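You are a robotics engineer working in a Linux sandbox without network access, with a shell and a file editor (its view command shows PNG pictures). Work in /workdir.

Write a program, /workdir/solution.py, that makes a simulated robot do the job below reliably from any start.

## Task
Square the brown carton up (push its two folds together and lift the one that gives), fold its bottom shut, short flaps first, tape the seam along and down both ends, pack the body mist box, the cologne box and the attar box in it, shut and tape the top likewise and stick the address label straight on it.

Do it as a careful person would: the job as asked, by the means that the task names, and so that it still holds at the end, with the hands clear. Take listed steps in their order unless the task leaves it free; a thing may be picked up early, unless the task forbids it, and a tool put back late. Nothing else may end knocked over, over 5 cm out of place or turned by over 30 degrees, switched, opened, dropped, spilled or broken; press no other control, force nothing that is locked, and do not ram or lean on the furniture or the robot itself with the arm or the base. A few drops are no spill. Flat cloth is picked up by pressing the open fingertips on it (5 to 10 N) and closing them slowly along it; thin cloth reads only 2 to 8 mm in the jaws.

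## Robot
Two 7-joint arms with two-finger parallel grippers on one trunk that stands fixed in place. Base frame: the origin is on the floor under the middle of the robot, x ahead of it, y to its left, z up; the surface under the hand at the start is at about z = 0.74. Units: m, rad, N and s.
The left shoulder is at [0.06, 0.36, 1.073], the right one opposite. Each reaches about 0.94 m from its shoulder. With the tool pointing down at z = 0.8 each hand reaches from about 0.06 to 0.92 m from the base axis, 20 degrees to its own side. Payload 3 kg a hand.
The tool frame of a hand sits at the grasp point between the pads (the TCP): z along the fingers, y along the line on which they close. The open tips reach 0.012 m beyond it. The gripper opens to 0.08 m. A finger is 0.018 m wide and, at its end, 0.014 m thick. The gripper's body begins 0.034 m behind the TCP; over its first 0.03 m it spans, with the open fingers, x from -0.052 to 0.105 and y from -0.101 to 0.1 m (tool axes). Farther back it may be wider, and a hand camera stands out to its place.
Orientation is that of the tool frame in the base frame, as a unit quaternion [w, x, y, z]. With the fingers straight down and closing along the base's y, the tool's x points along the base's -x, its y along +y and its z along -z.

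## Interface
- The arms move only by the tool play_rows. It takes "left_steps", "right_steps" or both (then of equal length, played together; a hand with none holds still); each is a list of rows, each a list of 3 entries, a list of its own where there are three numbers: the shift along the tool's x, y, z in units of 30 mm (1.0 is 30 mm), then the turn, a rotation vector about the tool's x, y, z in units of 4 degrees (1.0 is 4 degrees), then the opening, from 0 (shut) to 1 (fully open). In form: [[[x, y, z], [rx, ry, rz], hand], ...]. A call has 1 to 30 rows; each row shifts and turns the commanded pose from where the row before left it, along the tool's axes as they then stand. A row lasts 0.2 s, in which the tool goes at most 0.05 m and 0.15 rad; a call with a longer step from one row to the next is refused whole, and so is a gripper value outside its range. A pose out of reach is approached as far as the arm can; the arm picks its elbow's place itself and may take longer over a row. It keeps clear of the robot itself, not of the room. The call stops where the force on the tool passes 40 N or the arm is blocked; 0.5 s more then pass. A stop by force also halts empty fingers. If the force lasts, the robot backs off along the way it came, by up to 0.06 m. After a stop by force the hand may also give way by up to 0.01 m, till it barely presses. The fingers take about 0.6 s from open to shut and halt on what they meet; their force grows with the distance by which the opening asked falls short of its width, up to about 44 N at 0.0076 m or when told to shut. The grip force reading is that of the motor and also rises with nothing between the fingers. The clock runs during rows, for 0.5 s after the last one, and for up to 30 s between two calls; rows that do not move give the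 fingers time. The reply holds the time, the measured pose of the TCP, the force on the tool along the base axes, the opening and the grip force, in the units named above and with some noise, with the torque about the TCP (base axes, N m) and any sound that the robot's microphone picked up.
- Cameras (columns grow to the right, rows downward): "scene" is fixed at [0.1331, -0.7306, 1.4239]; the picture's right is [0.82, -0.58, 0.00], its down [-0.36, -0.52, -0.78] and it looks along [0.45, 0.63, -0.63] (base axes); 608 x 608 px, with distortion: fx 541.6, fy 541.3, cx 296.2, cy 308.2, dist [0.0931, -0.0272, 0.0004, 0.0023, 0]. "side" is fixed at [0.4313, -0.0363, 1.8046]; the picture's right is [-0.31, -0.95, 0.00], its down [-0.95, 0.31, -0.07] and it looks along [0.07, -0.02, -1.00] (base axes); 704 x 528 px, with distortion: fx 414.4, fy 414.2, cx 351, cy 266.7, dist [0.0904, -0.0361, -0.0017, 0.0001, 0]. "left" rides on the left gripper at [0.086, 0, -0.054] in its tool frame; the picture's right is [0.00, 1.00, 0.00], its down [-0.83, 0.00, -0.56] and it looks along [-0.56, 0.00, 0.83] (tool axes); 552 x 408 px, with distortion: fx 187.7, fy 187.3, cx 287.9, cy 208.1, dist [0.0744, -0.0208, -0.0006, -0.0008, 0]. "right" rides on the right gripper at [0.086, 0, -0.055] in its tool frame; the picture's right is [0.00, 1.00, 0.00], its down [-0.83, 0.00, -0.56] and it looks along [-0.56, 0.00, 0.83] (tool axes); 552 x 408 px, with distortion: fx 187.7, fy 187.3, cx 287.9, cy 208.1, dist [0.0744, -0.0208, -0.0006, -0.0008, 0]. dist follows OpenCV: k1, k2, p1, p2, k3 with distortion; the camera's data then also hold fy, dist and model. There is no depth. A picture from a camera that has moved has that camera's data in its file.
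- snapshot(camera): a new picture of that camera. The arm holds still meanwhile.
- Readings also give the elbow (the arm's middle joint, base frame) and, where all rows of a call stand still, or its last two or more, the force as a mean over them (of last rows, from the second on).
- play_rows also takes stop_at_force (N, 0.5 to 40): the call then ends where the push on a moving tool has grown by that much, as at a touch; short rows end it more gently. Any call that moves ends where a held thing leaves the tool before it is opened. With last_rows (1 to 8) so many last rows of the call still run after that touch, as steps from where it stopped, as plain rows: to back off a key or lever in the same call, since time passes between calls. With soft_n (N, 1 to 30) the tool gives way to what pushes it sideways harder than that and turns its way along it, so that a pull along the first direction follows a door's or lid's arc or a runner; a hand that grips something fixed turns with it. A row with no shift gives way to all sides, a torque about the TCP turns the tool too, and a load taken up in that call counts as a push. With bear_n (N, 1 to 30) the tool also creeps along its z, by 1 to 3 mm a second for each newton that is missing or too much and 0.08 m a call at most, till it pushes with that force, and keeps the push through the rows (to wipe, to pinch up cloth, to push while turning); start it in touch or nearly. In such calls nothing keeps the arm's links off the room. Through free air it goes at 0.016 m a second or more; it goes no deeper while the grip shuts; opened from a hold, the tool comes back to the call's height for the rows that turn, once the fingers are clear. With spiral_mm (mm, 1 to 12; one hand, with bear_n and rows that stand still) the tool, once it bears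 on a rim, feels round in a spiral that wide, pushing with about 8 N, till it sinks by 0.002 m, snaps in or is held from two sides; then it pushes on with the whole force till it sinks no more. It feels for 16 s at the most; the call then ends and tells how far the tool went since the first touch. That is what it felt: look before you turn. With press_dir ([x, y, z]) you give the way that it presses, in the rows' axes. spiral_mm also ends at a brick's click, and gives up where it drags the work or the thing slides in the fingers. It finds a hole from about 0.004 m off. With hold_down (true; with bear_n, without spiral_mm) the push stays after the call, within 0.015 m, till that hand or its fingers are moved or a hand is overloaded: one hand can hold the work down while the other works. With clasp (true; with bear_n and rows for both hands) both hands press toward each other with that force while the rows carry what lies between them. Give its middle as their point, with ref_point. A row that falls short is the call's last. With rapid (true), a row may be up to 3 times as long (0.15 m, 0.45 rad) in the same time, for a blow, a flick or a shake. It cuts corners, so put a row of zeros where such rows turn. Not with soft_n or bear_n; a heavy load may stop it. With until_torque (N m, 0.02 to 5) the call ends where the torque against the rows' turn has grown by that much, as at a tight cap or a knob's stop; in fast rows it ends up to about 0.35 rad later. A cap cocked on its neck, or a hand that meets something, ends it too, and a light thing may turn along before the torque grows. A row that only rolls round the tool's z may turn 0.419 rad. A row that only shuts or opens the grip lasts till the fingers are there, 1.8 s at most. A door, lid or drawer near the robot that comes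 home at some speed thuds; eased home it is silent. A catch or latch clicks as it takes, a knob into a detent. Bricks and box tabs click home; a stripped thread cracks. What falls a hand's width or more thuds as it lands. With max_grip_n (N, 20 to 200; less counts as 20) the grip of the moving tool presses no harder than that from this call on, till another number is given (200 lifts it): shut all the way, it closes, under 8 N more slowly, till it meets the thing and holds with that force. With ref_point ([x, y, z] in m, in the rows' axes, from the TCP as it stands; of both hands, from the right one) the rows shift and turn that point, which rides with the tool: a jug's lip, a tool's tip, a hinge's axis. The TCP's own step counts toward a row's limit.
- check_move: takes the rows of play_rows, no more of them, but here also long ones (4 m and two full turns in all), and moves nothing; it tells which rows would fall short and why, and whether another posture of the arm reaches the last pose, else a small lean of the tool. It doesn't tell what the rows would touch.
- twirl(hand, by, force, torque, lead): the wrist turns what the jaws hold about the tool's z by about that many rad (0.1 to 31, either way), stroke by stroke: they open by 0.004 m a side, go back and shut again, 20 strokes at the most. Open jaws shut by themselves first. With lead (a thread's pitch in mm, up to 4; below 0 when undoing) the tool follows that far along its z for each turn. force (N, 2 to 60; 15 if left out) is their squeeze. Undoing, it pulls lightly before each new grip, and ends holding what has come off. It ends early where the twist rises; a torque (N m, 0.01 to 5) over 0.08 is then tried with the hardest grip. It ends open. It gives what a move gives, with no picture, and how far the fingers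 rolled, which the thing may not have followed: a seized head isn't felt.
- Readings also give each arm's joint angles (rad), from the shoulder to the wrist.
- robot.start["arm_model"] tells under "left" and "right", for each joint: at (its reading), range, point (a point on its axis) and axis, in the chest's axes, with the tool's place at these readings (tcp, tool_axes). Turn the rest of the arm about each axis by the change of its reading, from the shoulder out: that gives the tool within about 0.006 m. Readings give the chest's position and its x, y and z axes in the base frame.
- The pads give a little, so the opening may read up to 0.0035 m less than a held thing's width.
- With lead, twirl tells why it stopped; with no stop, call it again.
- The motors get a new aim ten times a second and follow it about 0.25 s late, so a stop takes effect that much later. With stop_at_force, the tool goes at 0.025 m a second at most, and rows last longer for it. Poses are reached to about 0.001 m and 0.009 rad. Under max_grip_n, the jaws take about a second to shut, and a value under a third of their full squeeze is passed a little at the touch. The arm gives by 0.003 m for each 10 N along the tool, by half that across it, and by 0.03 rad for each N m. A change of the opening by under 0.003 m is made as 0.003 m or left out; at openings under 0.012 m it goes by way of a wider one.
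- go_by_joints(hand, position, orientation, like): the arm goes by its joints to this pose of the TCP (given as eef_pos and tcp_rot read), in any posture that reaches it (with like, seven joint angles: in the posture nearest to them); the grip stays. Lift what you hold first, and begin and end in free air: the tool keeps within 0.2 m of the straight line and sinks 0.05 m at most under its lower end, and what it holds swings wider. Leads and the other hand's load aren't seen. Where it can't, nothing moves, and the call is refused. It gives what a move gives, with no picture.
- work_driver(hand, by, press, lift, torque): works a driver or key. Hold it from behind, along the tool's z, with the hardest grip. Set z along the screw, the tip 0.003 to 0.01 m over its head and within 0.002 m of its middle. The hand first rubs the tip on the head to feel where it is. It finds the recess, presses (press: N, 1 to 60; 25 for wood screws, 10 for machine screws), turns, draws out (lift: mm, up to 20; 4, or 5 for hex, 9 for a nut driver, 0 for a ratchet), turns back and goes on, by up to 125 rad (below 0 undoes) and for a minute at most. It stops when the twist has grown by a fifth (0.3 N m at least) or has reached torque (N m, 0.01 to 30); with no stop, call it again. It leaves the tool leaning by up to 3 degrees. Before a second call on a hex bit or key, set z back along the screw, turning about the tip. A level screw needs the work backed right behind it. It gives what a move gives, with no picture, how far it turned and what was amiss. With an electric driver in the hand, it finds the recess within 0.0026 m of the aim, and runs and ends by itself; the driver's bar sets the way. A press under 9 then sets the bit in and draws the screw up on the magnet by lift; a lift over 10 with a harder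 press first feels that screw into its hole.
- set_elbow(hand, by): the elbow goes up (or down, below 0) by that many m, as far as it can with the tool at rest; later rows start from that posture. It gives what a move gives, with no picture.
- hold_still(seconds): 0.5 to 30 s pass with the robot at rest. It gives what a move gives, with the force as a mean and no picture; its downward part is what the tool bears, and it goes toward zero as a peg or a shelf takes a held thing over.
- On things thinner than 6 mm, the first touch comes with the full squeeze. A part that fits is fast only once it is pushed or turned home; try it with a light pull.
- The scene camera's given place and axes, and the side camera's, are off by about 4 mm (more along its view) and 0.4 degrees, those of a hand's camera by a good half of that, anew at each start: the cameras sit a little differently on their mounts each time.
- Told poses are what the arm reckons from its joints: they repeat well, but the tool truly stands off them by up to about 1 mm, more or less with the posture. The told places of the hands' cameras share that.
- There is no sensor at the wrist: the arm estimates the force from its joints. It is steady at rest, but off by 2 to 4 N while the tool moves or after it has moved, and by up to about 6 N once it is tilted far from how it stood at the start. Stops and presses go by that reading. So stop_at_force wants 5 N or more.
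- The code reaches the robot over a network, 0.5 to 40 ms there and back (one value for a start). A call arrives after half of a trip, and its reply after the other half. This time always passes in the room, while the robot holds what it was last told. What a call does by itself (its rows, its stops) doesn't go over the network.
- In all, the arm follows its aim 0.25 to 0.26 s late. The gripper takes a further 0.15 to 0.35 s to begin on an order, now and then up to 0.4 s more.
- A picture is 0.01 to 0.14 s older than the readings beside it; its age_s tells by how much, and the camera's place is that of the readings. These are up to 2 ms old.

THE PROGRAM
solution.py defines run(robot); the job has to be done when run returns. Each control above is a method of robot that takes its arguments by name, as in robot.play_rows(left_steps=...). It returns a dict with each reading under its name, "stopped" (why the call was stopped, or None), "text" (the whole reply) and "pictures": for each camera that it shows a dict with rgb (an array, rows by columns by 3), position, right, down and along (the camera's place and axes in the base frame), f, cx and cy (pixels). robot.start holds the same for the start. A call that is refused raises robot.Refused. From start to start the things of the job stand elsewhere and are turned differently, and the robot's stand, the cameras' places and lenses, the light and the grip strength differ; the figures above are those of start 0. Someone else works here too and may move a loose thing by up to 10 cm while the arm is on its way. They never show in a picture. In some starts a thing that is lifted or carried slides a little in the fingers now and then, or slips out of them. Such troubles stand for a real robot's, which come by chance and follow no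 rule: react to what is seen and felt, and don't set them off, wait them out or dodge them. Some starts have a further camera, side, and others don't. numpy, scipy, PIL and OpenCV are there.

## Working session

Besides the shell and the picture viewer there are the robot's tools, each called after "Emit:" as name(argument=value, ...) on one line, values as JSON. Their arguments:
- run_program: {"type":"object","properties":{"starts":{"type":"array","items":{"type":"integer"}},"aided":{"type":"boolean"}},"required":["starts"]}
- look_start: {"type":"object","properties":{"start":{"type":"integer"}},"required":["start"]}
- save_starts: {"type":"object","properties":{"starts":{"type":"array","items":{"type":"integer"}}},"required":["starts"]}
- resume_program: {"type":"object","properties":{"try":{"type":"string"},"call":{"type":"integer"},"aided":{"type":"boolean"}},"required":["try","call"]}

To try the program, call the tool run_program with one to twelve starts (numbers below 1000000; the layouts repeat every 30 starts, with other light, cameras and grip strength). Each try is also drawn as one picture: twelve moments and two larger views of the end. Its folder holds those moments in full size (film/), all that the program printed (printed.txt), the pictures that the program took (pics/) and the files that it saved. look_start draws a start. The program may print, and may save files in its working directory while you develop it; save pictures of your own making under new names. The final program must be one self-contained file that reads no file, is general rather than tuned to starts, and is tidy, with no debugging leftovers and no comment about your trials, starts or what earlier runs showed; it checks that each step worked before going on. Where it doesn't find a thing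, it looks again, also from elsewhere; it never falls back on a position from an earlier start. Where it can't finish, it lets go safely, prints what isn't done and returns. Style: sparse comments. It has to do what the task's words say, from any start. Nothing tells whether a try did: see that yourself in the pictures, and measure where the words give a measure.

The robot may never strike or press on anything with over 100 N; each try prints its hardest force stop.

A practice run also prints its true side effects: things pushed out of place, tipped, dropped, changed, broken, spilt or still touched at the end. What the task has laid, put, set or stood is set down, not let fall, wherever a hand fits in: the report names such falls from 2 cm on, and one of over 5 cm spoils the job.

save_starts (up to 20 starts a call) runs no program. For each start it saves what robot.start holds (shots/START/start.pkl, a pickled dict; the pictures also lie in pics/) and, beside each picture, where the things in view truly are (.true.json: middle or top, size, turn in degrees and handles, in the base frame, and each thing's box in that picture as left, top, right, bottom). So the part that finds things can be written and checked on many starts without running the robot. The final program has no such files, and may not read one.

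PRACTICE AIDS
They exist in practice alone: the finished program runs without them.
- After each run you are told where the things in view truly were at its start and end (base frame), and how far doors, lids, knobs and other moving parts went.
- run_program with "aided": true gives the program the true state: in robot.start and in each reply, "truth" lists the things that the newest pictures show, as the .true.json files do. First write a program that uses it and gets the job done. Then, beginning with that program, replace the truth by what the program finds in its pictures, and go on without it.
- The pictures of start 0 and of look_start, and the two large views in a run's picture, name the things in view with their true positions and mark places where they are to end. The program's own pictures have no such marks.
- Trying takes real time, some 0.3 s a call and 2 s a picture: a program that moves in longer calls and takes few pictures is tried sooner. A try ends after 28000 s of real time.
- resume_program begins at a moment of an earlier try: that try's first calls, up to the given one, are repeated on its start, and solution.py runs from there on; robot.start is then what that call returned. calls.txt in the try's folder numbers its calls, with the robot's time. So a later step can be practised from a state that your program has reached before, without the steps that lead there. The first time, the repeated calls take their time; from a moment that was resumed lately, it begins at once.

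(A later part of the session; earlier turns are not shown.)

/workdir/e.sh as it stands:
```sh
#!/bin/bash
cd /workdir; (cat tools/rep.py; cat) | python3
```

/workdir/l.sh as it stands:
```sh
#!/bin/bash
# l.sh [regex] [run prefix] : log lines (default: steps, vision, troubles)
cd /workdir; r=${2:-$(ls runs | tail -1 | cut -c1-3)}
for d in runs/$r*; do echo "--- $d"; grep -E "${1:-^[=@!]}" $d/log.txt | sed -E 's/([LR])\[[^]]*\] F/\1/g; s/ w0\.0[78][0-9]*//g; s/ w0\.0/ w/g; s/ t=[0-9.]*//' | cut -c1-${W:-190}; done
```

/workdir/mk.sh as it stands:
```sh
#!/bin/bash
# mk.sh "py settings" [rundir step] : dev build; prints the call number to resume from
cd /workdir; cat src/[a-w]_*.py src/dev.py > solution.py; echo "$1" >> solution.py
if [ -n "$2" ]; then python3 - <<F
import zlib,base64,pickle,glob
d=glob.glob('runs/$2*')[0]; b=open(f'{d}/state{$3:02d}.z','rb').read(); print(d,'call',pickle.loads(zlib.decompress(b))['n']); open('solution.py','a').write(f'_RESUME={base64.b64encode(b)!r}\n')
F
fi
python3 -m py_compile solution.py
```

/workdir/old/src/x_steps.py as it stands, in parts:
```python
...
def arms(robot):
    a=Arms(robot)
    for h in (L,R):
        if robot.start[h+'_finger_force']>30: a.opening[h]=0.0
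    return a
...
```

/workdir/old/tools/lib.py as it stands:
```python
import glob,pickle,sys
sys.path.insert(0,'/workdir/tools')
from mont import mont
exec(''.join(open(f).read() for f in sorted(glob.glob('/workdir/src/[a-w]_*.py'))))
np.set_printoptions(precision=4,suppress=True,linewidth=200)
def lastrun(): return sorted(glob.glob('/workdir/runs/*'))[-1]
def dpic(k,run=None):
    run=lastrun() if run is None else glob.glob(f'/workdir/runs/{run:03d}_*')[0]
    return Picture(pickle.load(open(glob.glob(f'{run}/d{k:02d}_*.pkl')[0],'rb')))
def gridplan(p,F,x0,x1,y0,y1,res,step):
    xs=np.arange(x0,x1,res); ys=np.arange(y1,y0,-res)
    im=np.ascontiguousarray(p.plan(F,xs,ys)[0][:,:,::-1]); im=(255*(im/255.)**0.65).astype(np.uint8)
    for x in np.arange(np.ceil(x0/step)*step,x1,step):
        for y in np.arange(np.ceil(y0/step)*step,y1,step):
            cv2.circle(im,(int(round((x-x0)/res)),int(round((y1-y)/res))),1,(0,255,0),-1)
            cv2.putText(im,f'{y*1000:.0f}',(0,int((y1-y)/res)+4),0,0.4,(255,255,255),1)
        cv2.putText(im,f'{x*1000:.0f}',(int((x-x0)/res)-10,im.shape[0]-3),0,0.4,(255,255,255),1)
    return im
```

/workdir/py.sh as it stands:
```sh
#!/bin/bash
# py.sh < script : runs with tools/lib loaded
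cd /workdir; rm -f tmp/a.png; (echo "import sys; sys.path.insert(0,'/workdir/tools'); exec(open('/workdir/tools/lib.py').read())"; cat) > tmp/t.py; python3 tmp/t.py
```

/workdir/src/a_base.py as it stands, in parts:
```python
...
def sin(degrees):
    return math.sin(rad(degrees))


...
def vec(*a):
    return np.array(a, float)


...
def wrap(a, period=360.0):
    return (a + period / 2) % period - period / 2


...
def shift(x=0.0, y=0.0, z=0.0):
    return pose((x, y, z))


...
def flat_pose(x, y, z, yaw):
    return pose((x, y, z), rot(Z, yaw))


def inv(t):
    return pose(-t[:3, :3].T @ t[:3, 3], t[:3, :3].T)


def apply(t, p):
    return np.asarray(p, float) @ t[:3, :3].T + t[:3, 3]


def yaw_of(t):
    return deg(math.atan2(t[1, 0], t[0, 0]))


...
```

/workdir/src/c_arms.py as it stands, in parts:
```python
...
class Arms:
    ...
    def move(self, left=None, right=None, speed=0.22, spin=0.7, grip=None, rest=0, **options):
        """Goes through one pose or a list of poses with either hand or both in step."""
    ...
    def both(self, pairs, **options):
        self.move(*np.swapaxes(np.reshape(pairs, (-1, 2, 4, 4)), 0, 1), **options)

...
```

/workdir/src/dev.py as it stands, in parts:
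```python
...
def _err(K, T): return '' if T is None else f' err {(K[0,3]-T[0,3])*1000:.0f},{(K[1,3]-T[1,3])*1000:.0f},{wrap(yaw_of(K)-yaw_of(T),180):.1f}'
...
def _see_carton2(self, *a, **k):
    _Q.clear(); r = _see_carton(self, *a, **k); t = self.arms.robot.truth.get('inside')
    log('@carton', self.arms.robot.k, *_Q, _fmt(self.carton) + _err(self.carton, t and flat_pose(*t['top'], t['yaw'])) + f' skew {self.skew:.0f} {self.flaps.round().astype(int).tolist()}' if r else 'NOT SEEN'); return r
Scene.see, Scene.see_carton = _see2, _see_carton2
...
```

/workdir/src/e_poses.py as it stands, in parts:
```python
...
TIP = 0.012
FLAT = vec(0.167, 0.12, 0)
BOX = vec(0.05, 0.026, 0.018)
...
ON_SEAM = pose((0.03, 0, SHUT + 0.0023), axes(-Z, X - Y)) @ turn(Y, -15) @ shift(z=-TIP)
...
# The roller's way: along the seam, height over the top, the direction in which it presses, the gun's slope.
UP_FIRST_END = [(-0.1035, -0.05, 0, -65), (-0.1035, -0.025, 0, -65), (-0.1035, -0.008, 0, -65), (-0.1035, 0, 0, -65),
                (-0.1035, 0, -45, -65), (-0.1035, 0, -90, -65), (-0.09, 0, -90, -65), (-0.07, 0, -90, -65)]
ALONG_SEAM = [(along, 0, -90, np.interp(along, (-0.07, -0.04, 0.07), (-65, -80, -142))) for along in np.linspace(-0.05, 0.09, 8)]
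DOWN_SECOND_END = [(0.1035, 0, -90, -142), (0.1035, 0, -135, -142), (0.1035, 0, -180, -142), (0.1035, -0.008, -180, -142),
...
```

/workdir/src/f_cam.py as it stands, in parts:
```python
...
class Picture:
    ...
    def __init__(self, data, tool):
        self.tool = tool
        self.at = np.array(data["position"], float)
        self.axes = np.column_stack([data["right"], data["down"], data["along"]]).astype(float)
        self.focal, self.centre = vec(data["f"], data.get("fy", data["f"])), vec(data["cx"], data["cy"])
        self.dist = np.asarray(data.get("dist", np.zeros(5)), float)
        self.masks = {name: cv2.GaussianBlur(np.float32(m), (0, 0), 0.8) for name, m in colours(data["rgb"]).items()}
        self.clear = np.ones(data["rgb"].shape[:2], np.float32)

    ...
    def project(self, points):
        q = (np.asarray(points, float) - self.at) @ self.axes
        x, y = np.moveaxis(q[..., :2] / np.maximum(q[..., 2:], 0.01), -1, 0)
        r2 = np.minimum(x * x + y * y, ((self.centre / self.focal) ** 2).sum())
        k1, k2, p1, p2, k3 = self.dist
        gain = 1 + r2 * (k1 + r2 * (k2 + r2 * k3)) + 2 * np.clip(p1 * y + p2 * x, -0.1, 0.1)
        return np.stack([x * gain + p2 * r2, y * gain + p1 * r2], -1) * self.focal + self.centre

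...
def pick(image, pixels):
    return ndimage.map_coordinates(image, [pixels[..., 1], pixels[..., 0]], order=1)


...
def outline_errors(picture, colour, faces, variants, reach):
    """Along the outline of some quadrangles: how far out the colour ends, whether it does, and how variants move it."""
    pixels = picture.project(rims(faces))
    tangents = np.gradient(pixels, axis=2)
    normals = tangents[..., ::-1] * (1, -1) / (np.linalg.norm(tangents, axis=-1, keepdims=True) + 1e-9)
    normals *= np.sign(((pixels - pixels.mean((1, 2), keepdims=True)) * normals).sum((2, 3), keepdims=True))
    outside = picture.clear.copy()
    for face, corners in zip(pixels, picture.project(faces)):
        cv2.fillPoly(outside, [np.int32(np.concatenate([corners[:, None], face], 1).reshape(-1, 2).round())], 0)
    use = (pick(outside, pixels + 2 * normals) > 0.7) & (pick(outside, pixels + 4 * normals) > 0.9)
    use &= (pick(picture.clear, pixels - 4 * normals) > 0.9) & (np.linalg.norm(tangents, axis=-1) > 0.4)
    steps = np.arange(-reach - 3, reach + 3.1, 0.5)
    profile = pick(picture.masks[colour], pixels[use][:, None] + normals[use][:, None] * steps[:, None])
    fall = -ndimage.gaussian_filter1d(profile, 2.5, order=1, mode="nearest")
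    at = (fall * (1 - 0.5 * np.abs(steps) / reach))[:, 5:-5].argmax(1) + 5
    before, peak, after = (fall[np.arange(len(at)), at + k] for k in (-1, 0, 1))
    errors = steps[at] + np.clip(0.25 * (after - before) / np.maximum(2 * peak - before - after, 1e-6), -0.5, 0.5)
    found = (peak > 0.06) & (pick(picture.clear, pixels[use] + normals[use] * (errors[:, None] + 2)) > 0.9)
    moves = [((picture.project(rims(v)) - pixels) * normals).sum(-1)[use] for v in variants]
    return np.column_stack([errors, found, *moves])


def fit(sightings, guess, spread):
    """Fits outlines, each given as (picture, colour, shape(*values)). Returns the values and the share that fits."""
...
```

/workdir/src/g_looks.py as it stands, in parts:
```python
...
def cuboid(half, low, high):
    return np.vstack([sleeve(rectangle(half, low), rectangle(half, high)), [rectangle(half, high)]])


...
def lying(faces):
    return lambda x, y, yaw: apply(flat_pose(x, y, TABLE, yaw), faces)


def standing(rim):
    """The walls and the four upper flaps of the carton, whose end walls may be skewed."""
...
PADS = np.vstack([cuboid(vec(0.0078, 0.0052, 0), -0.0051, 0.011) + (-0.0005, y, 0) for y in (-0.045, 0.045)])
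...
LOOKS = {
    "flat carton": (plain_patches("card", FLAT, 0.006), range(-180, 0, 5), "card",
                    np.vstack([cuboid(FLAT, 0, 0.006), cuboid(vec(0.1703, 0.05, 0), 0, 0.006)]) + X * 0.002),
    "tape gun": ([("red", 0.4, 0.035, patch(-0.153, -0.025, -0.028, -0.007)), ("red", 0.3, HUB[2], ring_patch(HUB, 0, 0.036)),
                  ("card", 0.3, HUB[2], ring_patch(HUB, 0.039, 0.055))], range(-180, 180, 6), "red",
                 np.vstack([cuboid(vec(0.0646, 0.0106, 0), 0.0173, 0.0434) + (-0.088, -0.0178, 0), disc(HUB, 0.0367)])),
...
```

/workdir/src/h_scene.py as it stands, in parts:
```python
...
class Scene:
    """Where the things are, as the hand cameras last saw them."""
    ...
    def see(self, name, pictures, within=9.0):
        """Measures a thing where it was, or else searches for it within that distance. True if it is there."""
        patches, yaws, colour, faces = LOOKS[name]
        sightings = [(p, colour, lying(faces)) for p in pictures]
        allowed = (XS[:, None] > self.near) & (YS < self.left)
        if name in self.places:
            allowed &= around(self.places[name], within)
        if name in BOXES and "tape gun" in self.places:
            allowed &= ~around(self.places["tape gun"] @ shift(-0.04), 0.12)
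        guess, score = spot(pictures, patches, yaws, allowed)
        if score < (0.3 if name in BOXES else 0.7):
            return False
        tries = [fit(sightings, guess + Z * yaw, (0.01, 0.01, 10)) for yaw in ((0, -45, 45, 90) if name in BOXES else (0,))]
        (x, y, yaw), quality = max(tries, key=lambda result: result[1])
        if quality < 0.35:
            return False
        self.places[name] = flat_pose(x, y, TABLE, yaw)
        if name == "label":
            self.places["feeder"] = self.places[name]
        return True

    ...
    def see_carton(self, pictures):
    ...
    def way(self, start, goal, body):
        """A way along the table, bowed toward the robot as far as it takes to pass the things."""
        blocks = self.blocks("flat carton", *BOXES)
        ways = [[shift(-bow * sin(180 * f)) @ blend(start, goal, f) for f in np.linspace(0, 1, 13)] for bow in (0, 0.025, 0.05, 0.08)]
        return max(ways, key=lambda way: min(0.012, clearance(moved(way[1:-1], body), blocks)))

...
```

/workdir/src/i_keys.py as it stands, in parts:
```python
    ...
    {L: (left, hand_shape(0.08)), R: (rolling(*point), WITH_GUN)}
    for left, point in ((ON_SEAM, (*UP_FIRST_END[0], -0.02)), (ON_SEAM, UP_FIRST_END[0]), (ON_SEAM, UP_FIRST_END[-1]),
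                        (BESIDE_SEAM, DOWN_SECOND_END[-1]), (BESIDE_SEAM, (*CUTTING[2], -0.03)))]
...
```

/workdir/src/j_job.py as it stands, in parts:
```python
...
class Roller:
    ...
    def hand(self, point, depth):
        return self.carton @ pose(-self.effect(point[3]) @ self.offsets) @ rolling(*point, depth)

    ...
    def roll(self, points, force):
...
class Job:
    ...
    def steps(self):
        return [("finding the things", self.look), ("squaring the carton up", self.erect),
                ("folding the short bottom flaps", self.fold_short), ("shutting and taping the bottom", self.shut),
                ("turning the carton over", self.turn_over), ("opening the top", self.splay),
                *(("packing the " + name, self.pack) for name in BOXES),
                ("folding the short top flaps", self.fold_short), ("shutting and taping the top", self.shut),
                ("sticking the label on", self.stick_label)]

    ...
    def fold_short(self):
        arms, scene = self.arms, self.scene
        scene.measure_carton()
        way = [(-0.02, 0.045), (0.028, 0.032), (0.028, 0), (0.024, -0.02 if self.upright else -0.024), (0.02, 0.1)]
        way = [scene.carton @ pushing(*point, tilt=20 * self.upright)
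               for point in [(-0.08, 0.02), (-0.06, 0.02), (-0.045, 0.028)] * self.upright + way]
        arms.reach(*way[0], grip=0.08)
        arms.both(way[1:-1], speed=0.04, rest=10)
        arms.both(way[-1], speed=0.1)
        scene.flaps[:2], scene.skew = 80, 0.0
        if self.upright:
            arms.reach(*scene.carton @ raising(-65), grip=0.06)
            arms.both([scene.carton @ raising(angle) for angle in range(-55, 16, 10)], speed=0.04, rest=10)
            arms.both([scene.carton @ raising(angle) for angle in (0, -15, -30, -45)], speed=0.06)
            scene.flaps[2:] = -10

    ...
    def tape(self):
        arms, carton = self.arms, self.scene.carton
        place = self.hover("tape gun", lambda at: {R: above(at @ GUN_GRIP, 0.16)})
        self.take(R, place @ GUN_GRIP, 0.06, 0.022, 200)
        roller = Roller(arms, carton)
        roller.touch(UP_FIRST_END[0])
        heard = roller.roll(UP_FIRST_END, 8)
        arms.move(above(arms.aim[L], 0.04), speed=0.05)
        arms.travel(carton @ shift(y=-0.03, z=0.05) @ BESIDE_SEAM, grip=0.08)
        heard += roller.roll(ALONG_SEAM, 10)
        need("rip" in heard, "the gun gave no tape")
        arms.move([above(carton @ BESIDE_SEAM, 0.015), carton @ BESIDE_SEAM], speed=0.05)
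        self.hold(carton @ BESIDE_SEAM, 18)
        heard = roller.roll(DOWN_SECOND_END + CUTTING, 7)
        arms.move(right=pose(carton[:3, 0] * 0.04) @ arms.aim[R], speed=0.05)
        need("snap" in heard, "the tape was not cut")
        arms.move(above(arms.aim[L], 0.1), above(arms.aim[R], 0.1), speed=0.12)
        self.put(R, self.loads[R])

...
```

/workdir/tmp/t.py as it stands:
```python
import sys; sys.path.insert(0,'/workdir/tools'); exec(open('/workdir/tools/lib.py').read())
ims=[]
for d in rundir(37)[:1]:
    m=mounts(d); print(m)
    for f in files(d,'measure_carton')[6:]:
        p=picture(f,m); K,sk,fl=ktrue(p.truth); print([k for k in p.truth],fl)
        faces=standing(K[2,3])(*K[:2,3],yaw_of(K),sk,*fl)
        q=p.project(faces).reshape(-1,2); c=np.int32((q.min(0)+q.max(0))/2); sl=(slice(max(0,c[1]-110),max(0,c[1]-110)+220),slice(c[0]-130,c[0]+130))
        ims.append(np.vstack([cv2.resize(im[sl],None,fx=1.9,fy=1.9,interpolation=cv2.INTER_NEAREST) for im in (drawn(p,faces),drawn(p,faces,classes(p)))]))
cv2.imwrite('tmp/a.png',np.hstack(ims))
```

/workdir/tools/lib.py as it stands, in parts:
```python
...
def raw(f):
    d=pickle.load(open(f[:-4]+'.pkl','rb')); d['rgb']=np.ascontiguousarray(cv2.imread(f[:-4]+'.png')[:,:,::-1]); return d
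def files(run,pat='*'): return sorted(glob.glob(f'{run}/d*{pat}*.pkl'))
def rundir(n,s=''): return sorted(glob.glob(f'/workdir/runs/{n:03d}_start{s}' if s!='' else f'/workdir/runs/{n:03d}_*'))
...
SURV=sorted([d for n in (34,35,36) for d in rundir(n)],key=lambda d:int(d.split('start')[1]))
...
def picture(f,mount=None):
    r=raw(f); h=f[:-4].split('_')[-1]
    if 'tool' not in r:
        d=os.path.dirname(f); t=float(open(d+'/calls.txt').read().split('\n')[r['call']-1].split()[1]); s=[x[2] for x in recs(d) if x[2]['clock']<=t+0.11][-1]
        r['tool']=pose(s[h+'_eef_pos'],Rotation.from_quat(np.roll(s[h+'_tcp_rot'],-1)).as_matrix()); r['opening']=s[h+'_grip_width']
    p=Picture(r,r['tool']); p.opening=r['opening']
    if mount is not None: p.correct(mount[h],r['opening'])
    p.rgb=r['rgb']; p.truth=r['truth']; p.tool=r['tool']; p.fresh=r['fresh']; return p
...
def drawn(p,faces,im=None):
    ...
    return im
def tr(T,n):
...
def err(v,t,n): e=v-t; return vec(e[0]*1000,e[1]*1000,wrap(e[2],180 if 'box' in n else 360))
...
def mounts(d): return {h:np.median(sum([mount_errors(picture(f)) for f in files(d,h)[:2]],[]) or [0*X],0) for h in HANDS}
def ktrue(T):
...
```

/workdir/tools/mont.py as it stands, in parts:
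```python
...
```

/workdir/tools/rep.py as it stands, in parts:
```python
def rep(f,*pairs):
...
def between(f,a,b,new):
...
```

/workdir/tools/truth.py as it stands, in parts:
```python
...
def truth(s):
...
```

View /workdir/tmp/a.png

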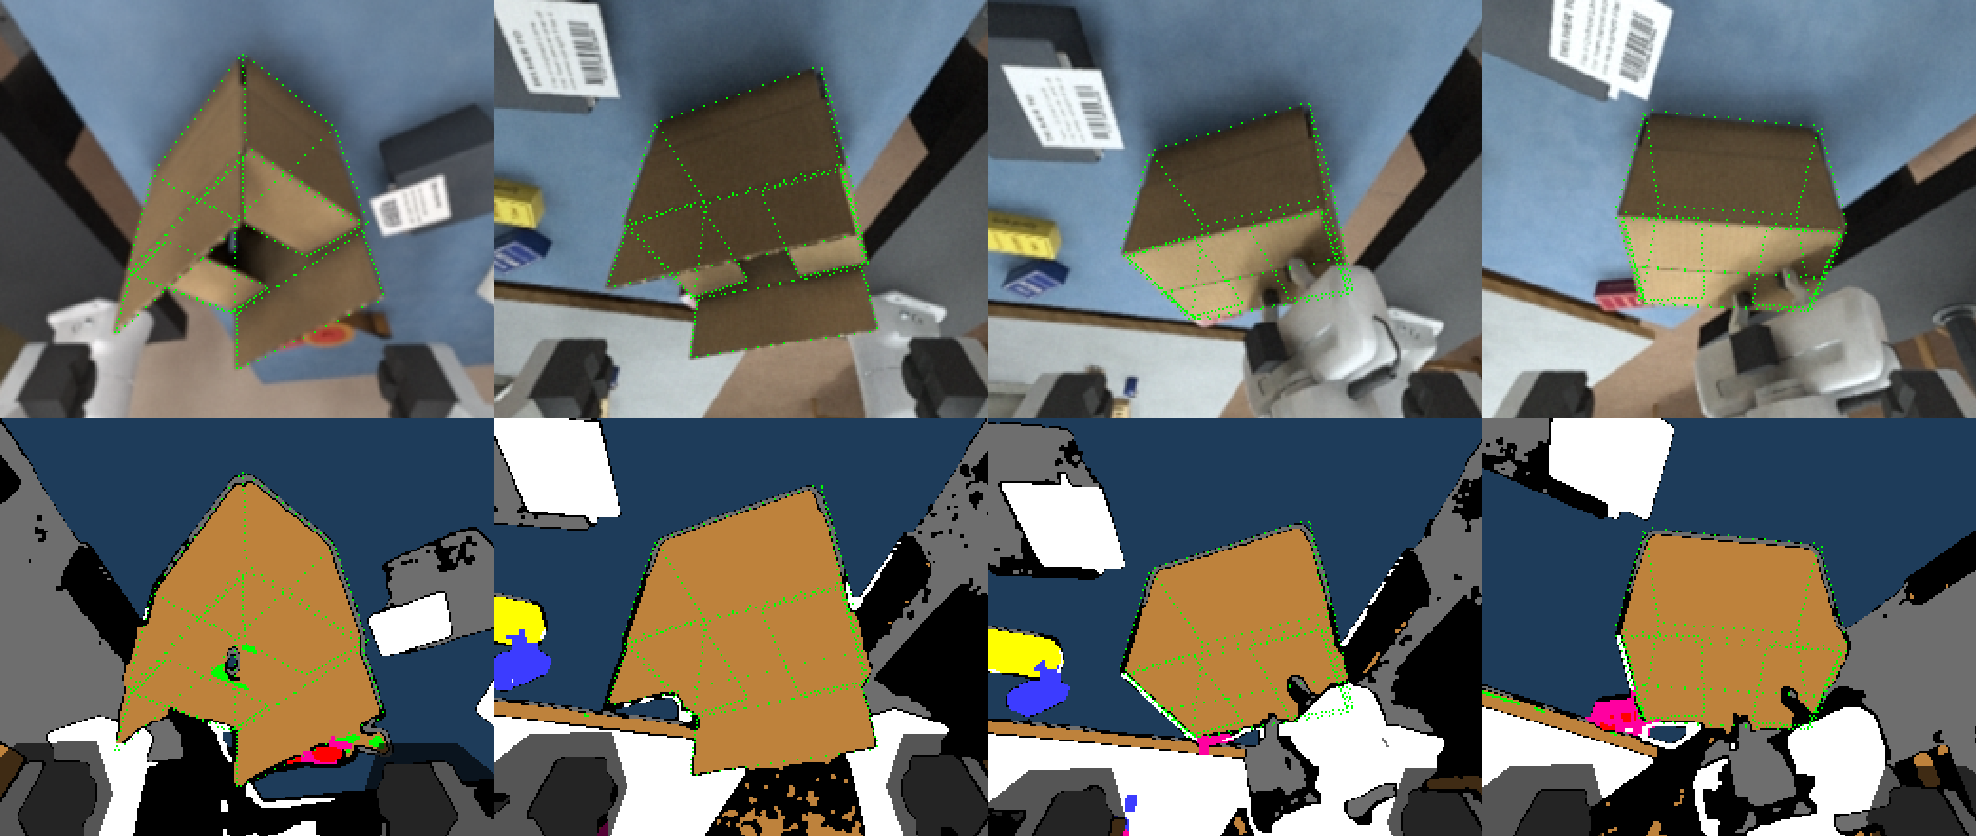

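```bash
cd /workdir && cat > tools/evalv.py <<'E'
# evalv.py what(c=carton,h=hover,s=survey) runs...
import sys; sys.path.insert(0,'/workdir/tools')
exec(open('/workdir/tools/lib.py').read())
if os.environ.get('PATCH'): exec(os.environ['PATCH'])
what=sys.argv[1]; E={}; V=os.environ.get('V')
def groups(d,pat):
    out=[]; last=-9
    for f in files(d,pat):
        r=pickle.load(open(f,'rb')); k=int(os.path.basename(f)[1:4]); b=pickle.dumps(r['belief'])
        if k==last+1 and b==lb: out[-1].append(f)
        else: out.append([f])
        last=k; lb=b
    return out
for d in sum([rundir(int(n)) for n in sys.argv[2:]],[]):
    if not os.path.exists(d+'/rec.pkl'): continue
    import zlib; st=sorted(glob.glob(d+'/state*.z'))
    if files(d,'survey') or not st: m=mounts(d)
    else: m={h:np.median(v,0) for h,v in pickle.loads(zlib.decompress(open(st[-1],'rb').read()))['scene']['mounts'].items()}
    if 'c' in what:
      for g in groups(d,'measure_carton'):
        ps=[picture(f,m) for f in g]; sc=Scene(None); sc.carton,sc.skew,sc.flaps,sc.places=raw(g[0])['belief']; ok=sc.see_carton(ps); K,sk,fl=ktrue(ps[-1].truth)
        D=inv(K)@sc.carton; e=vec(D[0,3]*1000,D[1,3]*1000,wrap(yaw_of(D),180),sc.skew-sk,*(sc.flaps-fl))
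        q=fit([(p,'card',standing(K[2,3])) for p in ps],[*sc.carton[:2,3],yaw_of(sc.carton),sc.skew,*sc.flaps],(0.008, 0.008, 4, 4, 12, 12, 12, 12))[1]
        if V or not ok: print(d[-11:],os.path.basename(g[0])[:4],g[0].split('.')[1][:8],len(g),ok,round(q,2),e.round(1).tolist())
        if ok: E.setdefault(g[0].split('.')[1].rsplit('_',1)[0]+str(K[2,3]<0.9),[]).append([*e,q])
    if 'h' in what or 's' in what:
      for g in (groups(d,'hover') if 'h' in what else [sorted(files(d,'left')[:2]+files(d,'right')[:2])]):
        ps=[picture(f,m) for f in g]; T=ps[-1].truth
        names=[n for n in LOOKS if tr(T,n) is not None and n!='leaflet']
        if 'h' in what: names=[min([n for n in names if {'look':'flat','take':'box','tape':'gun','stic':'label'}[g[0].split('.')[1][:4]] in n],key=lambda n:np.linalg.norm(tr(T,n)[:2]-ps[0].tool[:2,3]))]
        for n in names:
            t=tr(T,n); v,q=fit([(p,LOOKS[n][2],lying(LOOKS[n][3])) for p in ps],t+(0.003,-0.003,2),(0.01,0.01,10)); E.setdefault(n,[]).append([*err(v,t,n),q])
            if V: print(d[-11:],os.path.basename(g[0])[:4],n,np.round(E[n][-1],2))
for n,e in E.items(): e=np.array(e); print(n,len(e),'mean',e.mean(0).round(2).tolist(),'sd',e.std(0).round(1).tolist()[:-1],'max',np.abs(e).max(0).round(1).tolist()[:4],'minq',e[:,-1].min().round(2))
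E
python3 tools/evalv.py c 37; python3 tools/evalv.py h 37; python3 tools/evalv.py s 34 35 36
./e.sh <<'E'
rep('f_cam.py','''        self.clear = np.ones(''','''        self.planes = np.moveaxis(np.float32(data["rgb"]), 2, 0)
        self.clear = np.ones(''')
between('f_cam.py','    profile = pick(picture.masks[colour]','    moves = [','''    across = pixels[use][:, None] + normals[use][:, None] * steps[:, None]
    fall = -ndimage.gaussian_filter1d(pick(picture.masks[colour], across), 2.5, order=1, mode="nearest")
    rows, at = np.arange(len(fall)), (fall * (1 - 0.5 * np.abs(steps) / reach))[:, 5:-5].argmax(1) + 5
    change = ndimage.gaussian_filter1d([pick(plane, across) for plane in picture.planes], 1.5, order=1, mode="nearest")
    contrast, errors = np.maximum(0, (change * change[:, rows, at, None]).sum(0)) ** 2 + 1e-9, steps[at]
    for _ in range(2):
        weights = contrast * np.exp(-0.5 * ((steps - errors[:, None]) / 1.8) ** 2)
        errors = weights @ steps / weights.sum(1)
    found = (fall[rows, at] > 0.06) & (pick(picture.clear, pixels[use] + normals[use] * (errors[:, None] + 2)) > 0.9)
''')
E
grep -n "moves = " src/f_cam.py; echo AFTER; python3 tools/evalv.py c 37; python3 tools/evalv.py h 37; python3 tools/evalv.py s 34 35 36
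```

```text
fold_shortFalse 3 mean [2.93, -1.17, -0.27, -1.74, -4.27, 1.26, 0.23, -2.79, 0.67] sd [0.4, 2.1, 0.7, 0.6, 0.0, 4.1, 3.5, 1.4] max [3.5, 3.7, 1.1, 2.5] minq 0.62
settleFalse 6 mean [1.47, -2.72, 0.48, -0.54, -3.31, -7.54, 1.84, -3.61, 0.65] sd [0.9, 1.3, 0.7, 0.9, 1.2, 0.6, 1.5, 1.1] max [2.2, 4.3, 1.7, 1.6] minq 0.56
shutFalse 3 mean [2.62, -5.24, -0.14, -0.27, 0.5, -2.04, 1.71, -0.06, 0.57] sd [1.9, 2.1, 0.5, 1.0, 4.2, 1.7, 1.4, 0.6] max [4.9, 6.9, 0.5, 1.5] minq 0.51
flat carton 6 mean [-0.15, -0.23, 0.34, 0.94] sd [0.4, 0.8, 0.3] max [0.8, 1.6, 0.6, 1.0] minq 0.86
body mist box 3 mean [0.3, -0.59, -0.23, 0.76] sd [1.0, 1.1, 0.3] max [1.4, 2.0, 0.6, 1.0] minq 0.59
cologne box 3 mean [0.04, -0.3, 0.21, 0.97] sd [0.6, 0.2, 0.1] max [0.7, 0.5, 0.3, 1.0] minq 0.93
attar box 3 mean [0.25, -0.09, -0.56, 0.94] sd [0.5, 0.6, 0.4] max [0.9, 0.8, 0.9, 1.0] minq 0.91
tape gun 3 mean [-0.35, -0.26, -0.14, 0.91] sd [0.5, 0.3, 0.2] max [1.0, 0.7, 0.4, 0.9] minq 0.9
flat carton 22 mean [-1.24, -0.53, 0.04, 0.84] sd [1.2, 1.7, 0.4] max [2.9, 5.5, 1.0, 1.0] minq 0.68
tape gun 20 mean [-0.29, 0.23, 0.28, 0.92] sd [1.3, 1.6, 0.4] max [2.6, 5.3, 0.8, 1.0] minq 0.87
label 22 mean [-0.55, -0.73, 0.03, 0.86] sd [1.3, 1.1, 0.5] max [3.0, 3.0, 2.0, 1.0] minq 0.0
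body mist box 22 mean [-2.54, -0.27, -0.22, 0.61] sd [1.4, 1.6, 3.3] max [5.2, 3.8, 12.4, 0.8] minq 0.27
cologne box 22 mean [-1.97, -0.38, -0.31, 0.81] sd [1.3, 1.1, 1.1] max [3.5, 2.5, 2.5, 1.0] minq 0.5
attar box 22 mean [-1.15, -1.04, -0.09, 0.79] sd [1.3, 1.9, 1.0] max [4.2, 5.3, 2.3, 1.0] minq 0.58
147:    moves = [((picture.project(rims(v)) - pixels) * normals).sum(-1)[use] for v in variants]
AFTER
fold_shortFalse 3 mean [0.55, -1.55, 0.18, -1.02, -2.71, 0.23, -0.89, -3.6, 0.87] sd [0.4, 0.8, 0.4, 0.1, 0.3, 2.4, 0.5, 0.4] max [0.9, 2.5, 0.7, 1.2] minq 0.86
settleFalse 6 mean [-0.09, -0.75, 0.2, -0.56, -3.81, -8.14, 0.26, -0.6, 0.85] sd [0.4, 0.7, 0.3, 0.3, 2.0, 0.7, 0.5, 0.5] max [0.7, 1.9, 0.6, 0.8] minq 0.83
shutFalse 3 mean [-0.65, -2.21, 0.33, -0.32, -7.19, -5.15, -2.13, -3.48, 0.8] sd [0.8, 0.6, 0.4, 0.4, 2.8, 0.9, 1.5, 1.0] max [1.7, 3.1, 0.9, 0.6] minq 0.78
flat carton 6 mean [0.6, 1.0, 0.8, 0.81] sd [0.4, 0.5, 0.2] max [1.0, 1.9, 1.1, 0.9] minq 0.67
body mist box 3 mean [-0.35, -0.2, -0.41, 0.83] sd [0.4, 0.7, 0.5] max [0.9, 1.1, 0.8, 1.0] minq 0.71
cologne box 3 mean [-0.11, -0.07, -0.05, 0.99] sd [0.5, 0.1, 0.1] max [0.7, 0.1, 0.1, 1.0] minq 0.99
attar box 3 mean [-0.07, 0.08, -0.59, 0.78] sd [0.1, 0.6, 0.4] max [0.1, 0.8, 1.1, 0.8] minq 0.76
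tape gun 3 mean [-0.1, -0.08, -0.17, 0.93] sd [0.2, 0.5, 0.3] max [0.3, 0.8, 0.5, 0.9] minq 0.9
flat carton 22 mean [-1.22, 0.62, 0.17, 0.78] sd [1.4, 1.2, 0.4] max [3.2, 3.7, 1.0, 1.0] minq 0.66
tape gun 20 mean [-0.49, 1.32, 0.52, 0.93] sd [1.4, 1.8, 0.5] max [2.6, 6.6, 1.2, 1.0] minq 0.9
label 22 mean [-0.5, -0.65, 0.14, 0.9] sd [1.3, 1.3, 0.5] max [3.0, 3.6, 2.0, 1.0] minq 0.0
body mist box 22 mean [-2.26, -0.73, 0.08, 0.73] sd [5.7, 1.2, 0.8] max [27.8, 2.9, 2.0, 0.9] minq 0.21
cologne box 22 mean [-1.01, -0.94, -0.01, 0.9] sd [1.1, 1.3, 0.4] max [3.1, 3.4, 0.9, 1.0] minq 0.66
attar box 22 mean [-0.91, -1.48, 0.03, 0.75] sd [1.4, 2.0, 0.6] max [3.5, 5.3, 1.2, 0.9] minq 0.56
```

```bash
cd /workdir && ./py.sh <<'E'
ims=[]
for d in rundir(37):
    m=mounts(d); fs=files(d,'look_at_flat')
    for g in (fs[:2],fs[2:4]):
        ps=[picture(f,m) for f in g]; t=tr(ps[-1].truth,'flat carton')
        sh=lambda x,y,yaw,a,b,c,h: lying(np.vstack([cuboid(vec(a,b,0),0,h),cuboid(vec(c,0.05,0),0,h)])+X*0.002)(x,y,yaw)
        v,q=fit([(p,'card',sh) for p in ps],[*t,0.167,0.12,0.1703,0.006],(0.01,0.01,10,.004,.004,.004,.004)); print(err(v[:3],t,''),v[3:],q, ps[-1].truth['right wall']['now'])
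    p=ps[0]; faces=sh(*t,0.167,0.12,0.1703,0.006); q=p.project(faces).reshape(-1,2); c=np.int32((q.min(0)+q.max(0))/2); sl=(slice(max(0,c[1]-90),max(0,c[1]-90)+180),slice(c[0]-110,c[0]+110))
    ims.append(cv2.resize(drawn(p,faces)[sl],None,fx=2.6,fy=2.6,interpolation=cv2.INTER_CUBIC))
cv2.imwrite('tmp/a.png',np.hstack(ims))
E
```

```text
[-1.0125 -0.8732  0.6452] [0.1674 0.1214 0.168  0.0125] 0.8534798534798534 2.0
[-0.3263 -0.5703 -0.4223] [0.1681 0.1217 0.1692 0.0101] 0.8250950570342205 2.0
[-1.8004 -0.4504  0.5643] [0.1686 0.1223 0.1695 0.0085] 0.8663967611336032 2.0
[-1.2789 -1.0892  0.7963] [0.1685 0.1222 0.1694 0.0087] 0.8617886178861789 2.0
[-0.6072  0.8173  0.1566] [0.1681 0.1222 0.17   0.0085] 0.9465020576131687 2.0
[-0.4176  0.7289  0.1029] [0.1681 0.1221 0.17   0.0085] 0.9262295081967213 2.0
```

View /workdir/tmp/a.png

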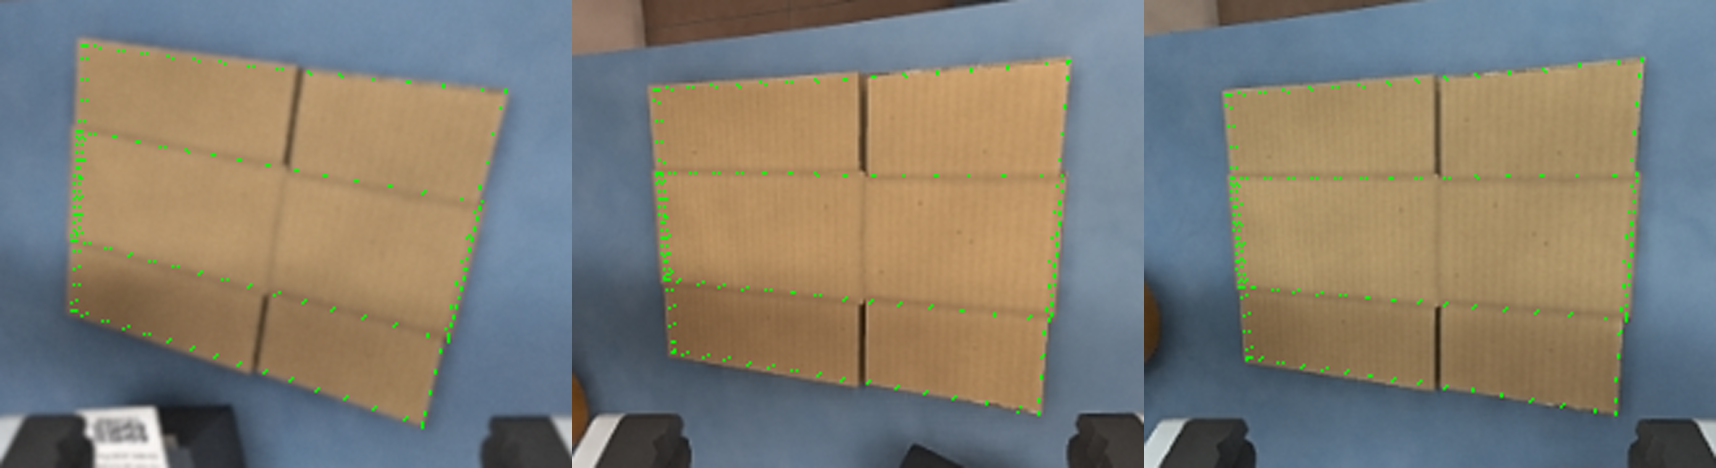

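```bash
cd /workdir && ./e.sh <<'E'
rep('g_looks.py','''np.vstack([cuboid(FLAT, 0, 0.006), cuboid(vec(0.1703, 0.05, 0), 0, 0.006)]) + X * 0.002),''','''cuboid(FLAT, 0, 0.009) + X * 0.002),''')
rep('e_poses.py','FLAT = vec(0.167, 0.12, 0)','FLAT = vec(0.1685, 0.122, 0)')
E
python3 tools/evalv.py h 37 | head -1
./py.sh <<'E'
M=[];Q=[]
for d in SURV+rundir(37):
    for h in HANDS:
        rs=[fit([(p, "black", lambda *e: apply(p.tool, PADS - e))], (0, 0, 0), (0.003, 0.003, 0.003)) for p in map(picture,files(d,h)[:3])]
        M.append([r[0]*1000 for r in rs[:3]]); Q+= [r[1] for r in rs]
M=np.array([m for m in M if len(m)==3]); print(M.mean((0,1)),M.mean(1).std(0),M.std(1).mean(0),np.percentile(Q,(0,10,50)))
E
```

```text
flat carton 6 mean [-1.08, -0.41, 0.42, 0.84] sd [0.6, 0.5, 0.3] max [2.1, 1.1, 0.9, 0.9] minq 0.75
[ 0.0605  1.0215 -0.1791] [1.8997 1.4708 2.5932] [0.2079 0.188  0.2395] [0.5461 0.6746 0.7979]
```

```bash
cd /workdir && ./e.sh <<'E'
between('e_poses.py','UP_FIRST_END = [','ALONG_SEAM =','''UP_FIRST_END = [(-0.1035, -0.05, 0, -65), (-0.1035, -0.028, 0, -65), (-0.1035, -0.008, 0, -65), (-0.1035, -0.0055, -40, -68)]
OVER_THE_EDGE = [(-0.1025, -0.001, -60, -70, 0), (-0.097, 0, -90, -72, -0.003), (-0.094, 0, -90, -72, -0.002)]
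ONTO_SEAM = [(-0.094, 0, -90, -72), (-0.07, 0, -90, -68)]
''')
rep('e_poses.py','(-65, -80, -142)','(-68, -80, -142)')
rep('i_keys.py','(ON_SEAM, UP_FIRST_END[-1])','(ON_SEAM, ONTO_SEAM[-1])')
rep('j_job.py','''        heard = roller.roll(UP_FIRST_END, 8)
''','''        heard = roller.roll(UP_FIRST_END, 8)
        arms.move(right=[roller.hand(point[:4], point[4]) for point in OVER_THE_EDGE], speed=0.03)
        heard += roller.roll(ONTO_SEAM, 8)
''','''(0.024, -0.02 if self.upright else -0.024), (0.02, 0.1)]''','''(0.024, -0.02 if self.upright else -0.024),
               (0.04, -0.014), (0.042, 0.004), (0.035, 0.03), (0.02, 0.1)]''','''way[1:-1], speed=0.04, rest=10)
        arms.both(way[-1], speed=0.1)''','''way[1:-4], speed=0.04, rest=10)
        arms.both(way[-4:], speed=0.05)''')
rep('h_scene.py','else 0.7):','else 0.6 if name == "tape gun" else 0.7):')
rep('dev.py',"_err(self.carton, t and flat_pose(*t['top'], t['yaw']))","_err(self.carton, t and flat_pose(*t['top'], t['yaw']) @ shift(-0.07 * sin(self.arms.robot.truth['right wall']['now'] - 90)))")
E
./mk.sh "_STRICT=True; _PEEK=range(12)" 037_start13 2
```

```text
runs/037_start13 call 78
```

Emit:
resume_program(try="037_start13", call=78, aided=true)

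```text
start 13: the program ran to its end; ended at 404 s after 147 calls; force stops 0; side effects: wk carton front bottom is still touched; wk gun is still touched; picture: runs/038_start13/film.png
truly, at the start (base frame, m): brown carton middle [0.447, -0.113, 0.742], turned -93.0 degrees; body mist box middle [0.374, 0.104, 0.758], turned 26.0 degrees; brown carton inside top [0.402, -0.11, 0.813], turned -93.0 degrees; cologne box middle [0.481, 0.102, 0.758], turned 171.0 degrees; attar box middle [0.411, 0.231, 0.758], turned 61.0 degrees; address label middle [0.619, -0.047, 0.815], turned -107.0 degrees; brown carton back top flap middle [0.525, -0.257, 0.751], turned to 0.0 degrees (shut 90.0, open 0.0); brown carton back wall middle [0.439, -0.253, 0.751], turned to 178.0 degrees (shut 90.0, open 0.0); brown carton right top flap middle [0.52, -0.287, 0.744], turned to -0.0 degrees (shut 90.0, open 0.0); brown carton right wall middle [0.438, -0.283, 0.744], turned to 2.0 degrees (shut 90.0, open 0.0); brown carton front top flap middle [0.533, -0.118, 0.742], turned to 0.0 degrees (shut 90.0, open 0.0); brown carton left top flap middle [0.531, -0.087, 0.748], turned to 0.0 degrees (shut 90.0, open 0.0); brown carton left wall middle [0.448, -0.083, 0.748], turned to 2.0 degrees (shut 90.0, open 0.0); brown carton back bottom flap middle [0.353, -0.248, 0.751], turned to 0.0 degrees (shut 90.0, open 0.0); brown carton right bottom flap middle [0.355, -0.278, 0.744], turned to -0.0 degrees (shut 90.0, open 0.0); brown carton front bottom flap middle [0.361, -0.108, 0.742], turned to 0.0 degrees (shut 90.0, open 0.0)
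truly, at the end (base frame, m): brown carton middle [0.292, 0.015, 0.861], turned -174.0 degrees; body mist box middle [0.729, 0.221, 0.758], turned 0.0 degrees; brown carton inside top [0.299, -0.057, 0.906], turned -174.0 degrees; cologne box middle [0.76, 0.37, 0.758], turned 180.0 degrees; attar box middle [0.399, 0.4, 0.758], turned 90.0 degrees; address label middle [0.619, -0.047, 0.815], turned -107.0 degrees; red tape gun middle [0.411, -0.066, 0.971], turned 30.0 degrees; brown carton back bottom flap middle [0.297, -0.104, 0.938], turned to 43.5 degrees (shut 90.0, open 0.0); brown carton left bottom flap middle [0.361, -0.049, 0.907], turned to 92.4 degrees (shut 90.0, open 0.0); brown carton left wall middle [0.397, -0.047, 0.861], turned to 87.2 degrees (shut 90.0, open 0.0); brown carton front bottom flap middle [0.295, -0.021, 0.912], turned to 90.4 degrees (shut 90.0, open 0.0); brown carton back wall middle [0.3, -0.129, 0.861], turned to 92.8 degrees (shut 90.0, open 0.0); brown carton left top flap middle [0.397, -0.047, 0.779], turned to 0.0 degrees (shut 90.0, open 0.0); brown carton right bottom flap middle [0.23, -0.065, 0.908], turned to 90.7 degrees (shut 90.0, open 0.0); brown carton front top flap middle [0.292, 0.015, 0.775], turned to -0.1 degrees (shut 90.0, open 0.0); brown carton right wall middle [0.194, -0.067, 0.861], turned to 87.2 degrees (shut 90.0, open 0.0)
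truly, parts that move: brown carton back top flap turns from 90 (shut) to 0 (open) degrees: 0 at the start, -2.3 to 9.2 on the way, -2.1 at the end; brown carton back wall turns from 90 (shut) to 0 (open) degrees: 178 at the start, 45 to 178 on the way, 92.8 at the end; brown carton right top flap turns from 90 (shut) to 0 (open) degrees: -0 at the start, -0 to -0 on the way, -0 at the end; brown carton right wall turns from 90 (shut) to 0 (open) degrees: 2 at the start, 2 to 135 on the way, 87.2 at the end; brown carton front top flap turns from 90 (shut) to 0 (open) degrees: 0 at the start, -0.1 to 4.4 on the way, -0.1 at the end; brown carton left top flap turns from 90 (shut) to 0 (open) degrees: 0 at the start, 0 to 0 on the way, 0 at the end; brown carton left wall turns from 90 (shut) to 0 (open) degrees: 2 at the start, 2 to 135 on the way, 87.2 at the end; brown carton back bottom flap turns from 90 (shut) to 0 (open) degrees: 0 at the start, -0.2 to 90.3 on the way, 43.5 at the end
Stopped at 3 shutting and taping the bottom Failed('the tape was not cut')
```

```bash
cd /workdir && W=200 ./l.sh '==|@|!|fold_short|roll|tape|hold' | cut -c1-150 | head -75
```

```text
--- runs/038_start13
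== 2 folding the short bottom flaps call 78 real 138
#79 measure_carton.fold_short L[-1,3,-3] R[-1,0,-1] 
pic 1 measure_carton.fold_short left 
pic 2 measure_carton.fold_short right 
@carton 2 s0.27 0.86 0.40 (0.462,0.011,-136) err -1,1,-0.0 skew 7 [-3, -2, -1, -3]
#82 fold_short L[1,1,-2] R[-1,1,-1] 
#83 fold_short/J R[-2,1,0] 
#84 fold_short L[-1,0,-1] R[0,0,0] 
#85 fold_short L[0,-2,3] R[1,4,4] | lb=153 rb=158 carton=[411,60,861]y-134t90 rw=92
#86 fold_short L[0,2,0] R[0,0,-2] | lb=85 rb=88
== 3 shutting and taping the bottom call 87 real 157
@carton 5 s0.38 0.90 0.90 (0.463,0.011,-134) err -1,-0,-0.3 skew 1 [79, 81, 0, -1]
@carton 7 s0.39 0.85 0.85 (0.441,-0.020,-143) err -1,1,0.5 skew 0 [78, 81, 1, -1]
#123 hold.fold_long L[4,0,8] w46 | fb=87
#124 hold.fold_long L[4,1,8] w456 | bb=90 fb=90
#125 hold.fold_long L[3,1,10] w456 
#126 hold.fold_long L[3,1,12] w456 
#127 hold.fold_long L[2,0,17] w456 
#128 hold.fold_long L[2,0,19] w456 
@carton 9 s0.49 0.80 0.78 (0.453,-0.027,-144) err -0,2,0.8 skew 1 [84, 89, 90, 89]
#133 hover.tape R[-2,0,-1] 
#134 hover.tape R[0,1,0] 
pic 10 hover.tape right 
@see tape gun s0.92 0.90 (0.586,-0.520,-2) err -0,-0,-0.3
#136 take.tape R[-1,0,-1] w601 
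#137 take.tape R[-2,2,-1] w221 
#138 take.tape R[-1,1,-6] w221 | gun=[586,-519,783]y-3t0
#139 touch.tape R[-1,1,-5] w221 | gun=[587,-519,1148]y-3t0
#140 touch.tape R[-2,0,-5] w221 | gun=[650,116,1103]y-144t90
#141 touch.tape/J R[-3,2,-4] w221 
#142 touch.tape R[-3,1,-5] w221 | gun=[651,115,965]y-144t90
#143 touch.tape R[-2,1,-4] w221 | gun=[640,108,965]y-144t90
#144 touch.tape R[-2,1,-5] w221 
#145 touch.tape R[-1,3,-5] w221 | gun=[632,102,966]y-144t90
#146 touch.tape R[1,4,-4] w221 | gun=[630,101,966]y-144t90
#147 touch.tape R[2,5,-4] w221 
#148 roll.tape R[2,4,-5] w221 | gun=[629,99,966]y-144t90
#149 roll.tape R[2,4,-6] w223 heard: rip | gun=[627,99,987]y-144t90
#150 roll.tape R[2,4,-6] w223 heard: rip | gun=[627,98,1007]y-144t90
#151 roll.tape R[0,4,-6] w223 | gun=[623,95,1022]y-145t90
#152 roll.tape R[2,3,-4] w223 | gun=[622,95,1019]y-144t90
#153 roll.tape R[2,4,-3] w223 
#154 tape.shut R[4,6,-3] w237 | gun=[605,82,1039]y-144t90
#155 roll.tape R[3,6,-3] w237 | gun=[605,81,1033]y-144t90
#156 roll.tape R[1,4,-4] w237 | gun=[606,82,1030]y-144t90
#157 roll.tape R[0,3,-3] w237 | gun=[607,83,1028]y-144t90
#158 roll.tape R[0,3,-4] w237 | gun=[607,83,1026]y-144t90
#159 roll.tape R[4,7,-3] w262 heard: rip | gun=[599,78,1017]y-146t90
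#160 roll.tape R[3,5,-3] w262 | gun=[600,78,1015]y-146t90
#161 roll.tape R[3,4,-3] w262 | gun=[599,78,1013]y-145t90
#162 roll.tape R[4,6,-4] w262 
#163 tape.shut L[1,0,0] w451 | bb=61 fb=53 carton=[370,-5,861]y-145t90 gun=[587,70,1007]y-145t90
#164 tape.shut L[0,1,-4] | bb=53 fb=50 lb=87 carton=[358,36,861]y-151t90 rw=90
#165 tape.shut/J L[0,1,-4] 
#166 roll.tape R[-3,1,-4] w221 | carton=[345,29,861]y-151t90 gun=[562,50,1017]y-146t90
#167 roll.tape R[-3,1,-4] w221 | gun=[560,50,1015]y-146t90
#168 roll.tape R[-3,1,-3] w221 | gun=[560,50,1013]y-146t90
#169 roll.tape R[-3,1,-3] w221 | gun=[560,50,1011]y-146t90
#170 roll.tape R[-2,1,-5] w221 | carton=[333,22,861]y-152t90 gun=[531,28,1021]y-150t90
#171 roll.tape R[-2,1,-4] w221 | gun=[530,28,1019]y-150t90
#172 roll.tape R[-3,1,-3] w221 | gun=[529,27,1016]y-150t90
#173 roll.tape R[-3,1,-3] w221 | carton=[331,21,861]y-152t90 gun=[530,27,1014]y-150t90
#174 roll.tape R[-3,2,-4] w221 | carton=[323,16,861]y-153t90 gun=[498,5,1023]y41t91
#175 roll.tape R[-2,1,-3] w221 | carton=[321,15,861]y-153t90 gun=[496,3,1021]y41t91
#176 roll.tape R[-2,2,-3] w221 | gun=[495,2,1019]y40t91
#177 roll.tape R[-3,1,-2] w221 | gun=[495,2,1017]y41t91
#178 roll.tape R[-4,1,-4] w221 | carton=[309,8,861]y-154t90 gun=[465,-20,1020]y37t90
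#179 roll.tape R[-3,1,-4] w221 | carton=[307,7,861]y-154t90 gun=[462,-21,1018]y37t90
#180 roll.tape R[-3,1,-4] w221 | gun=[462,-22,1016]y37t90
#181 roll.tape R[-2,2,-4] w221 | gun=[461,-22,1014]y37t90
#182 roll.tape R[-2,2,-4] w221 heard: snap | carton=[296,-5,861]y-160t90 gun=[431,-44,1011]y37t90
#183 tape.shut L[0,-2,2] | fb=87 lb=90 carton=[298,-3,862]y-160t90 gun=[433,-46,1012]y28t87
#184 hold.tape L[0,0,3] | fb=90
#185 hold.tape L[0,-2,6] 
```

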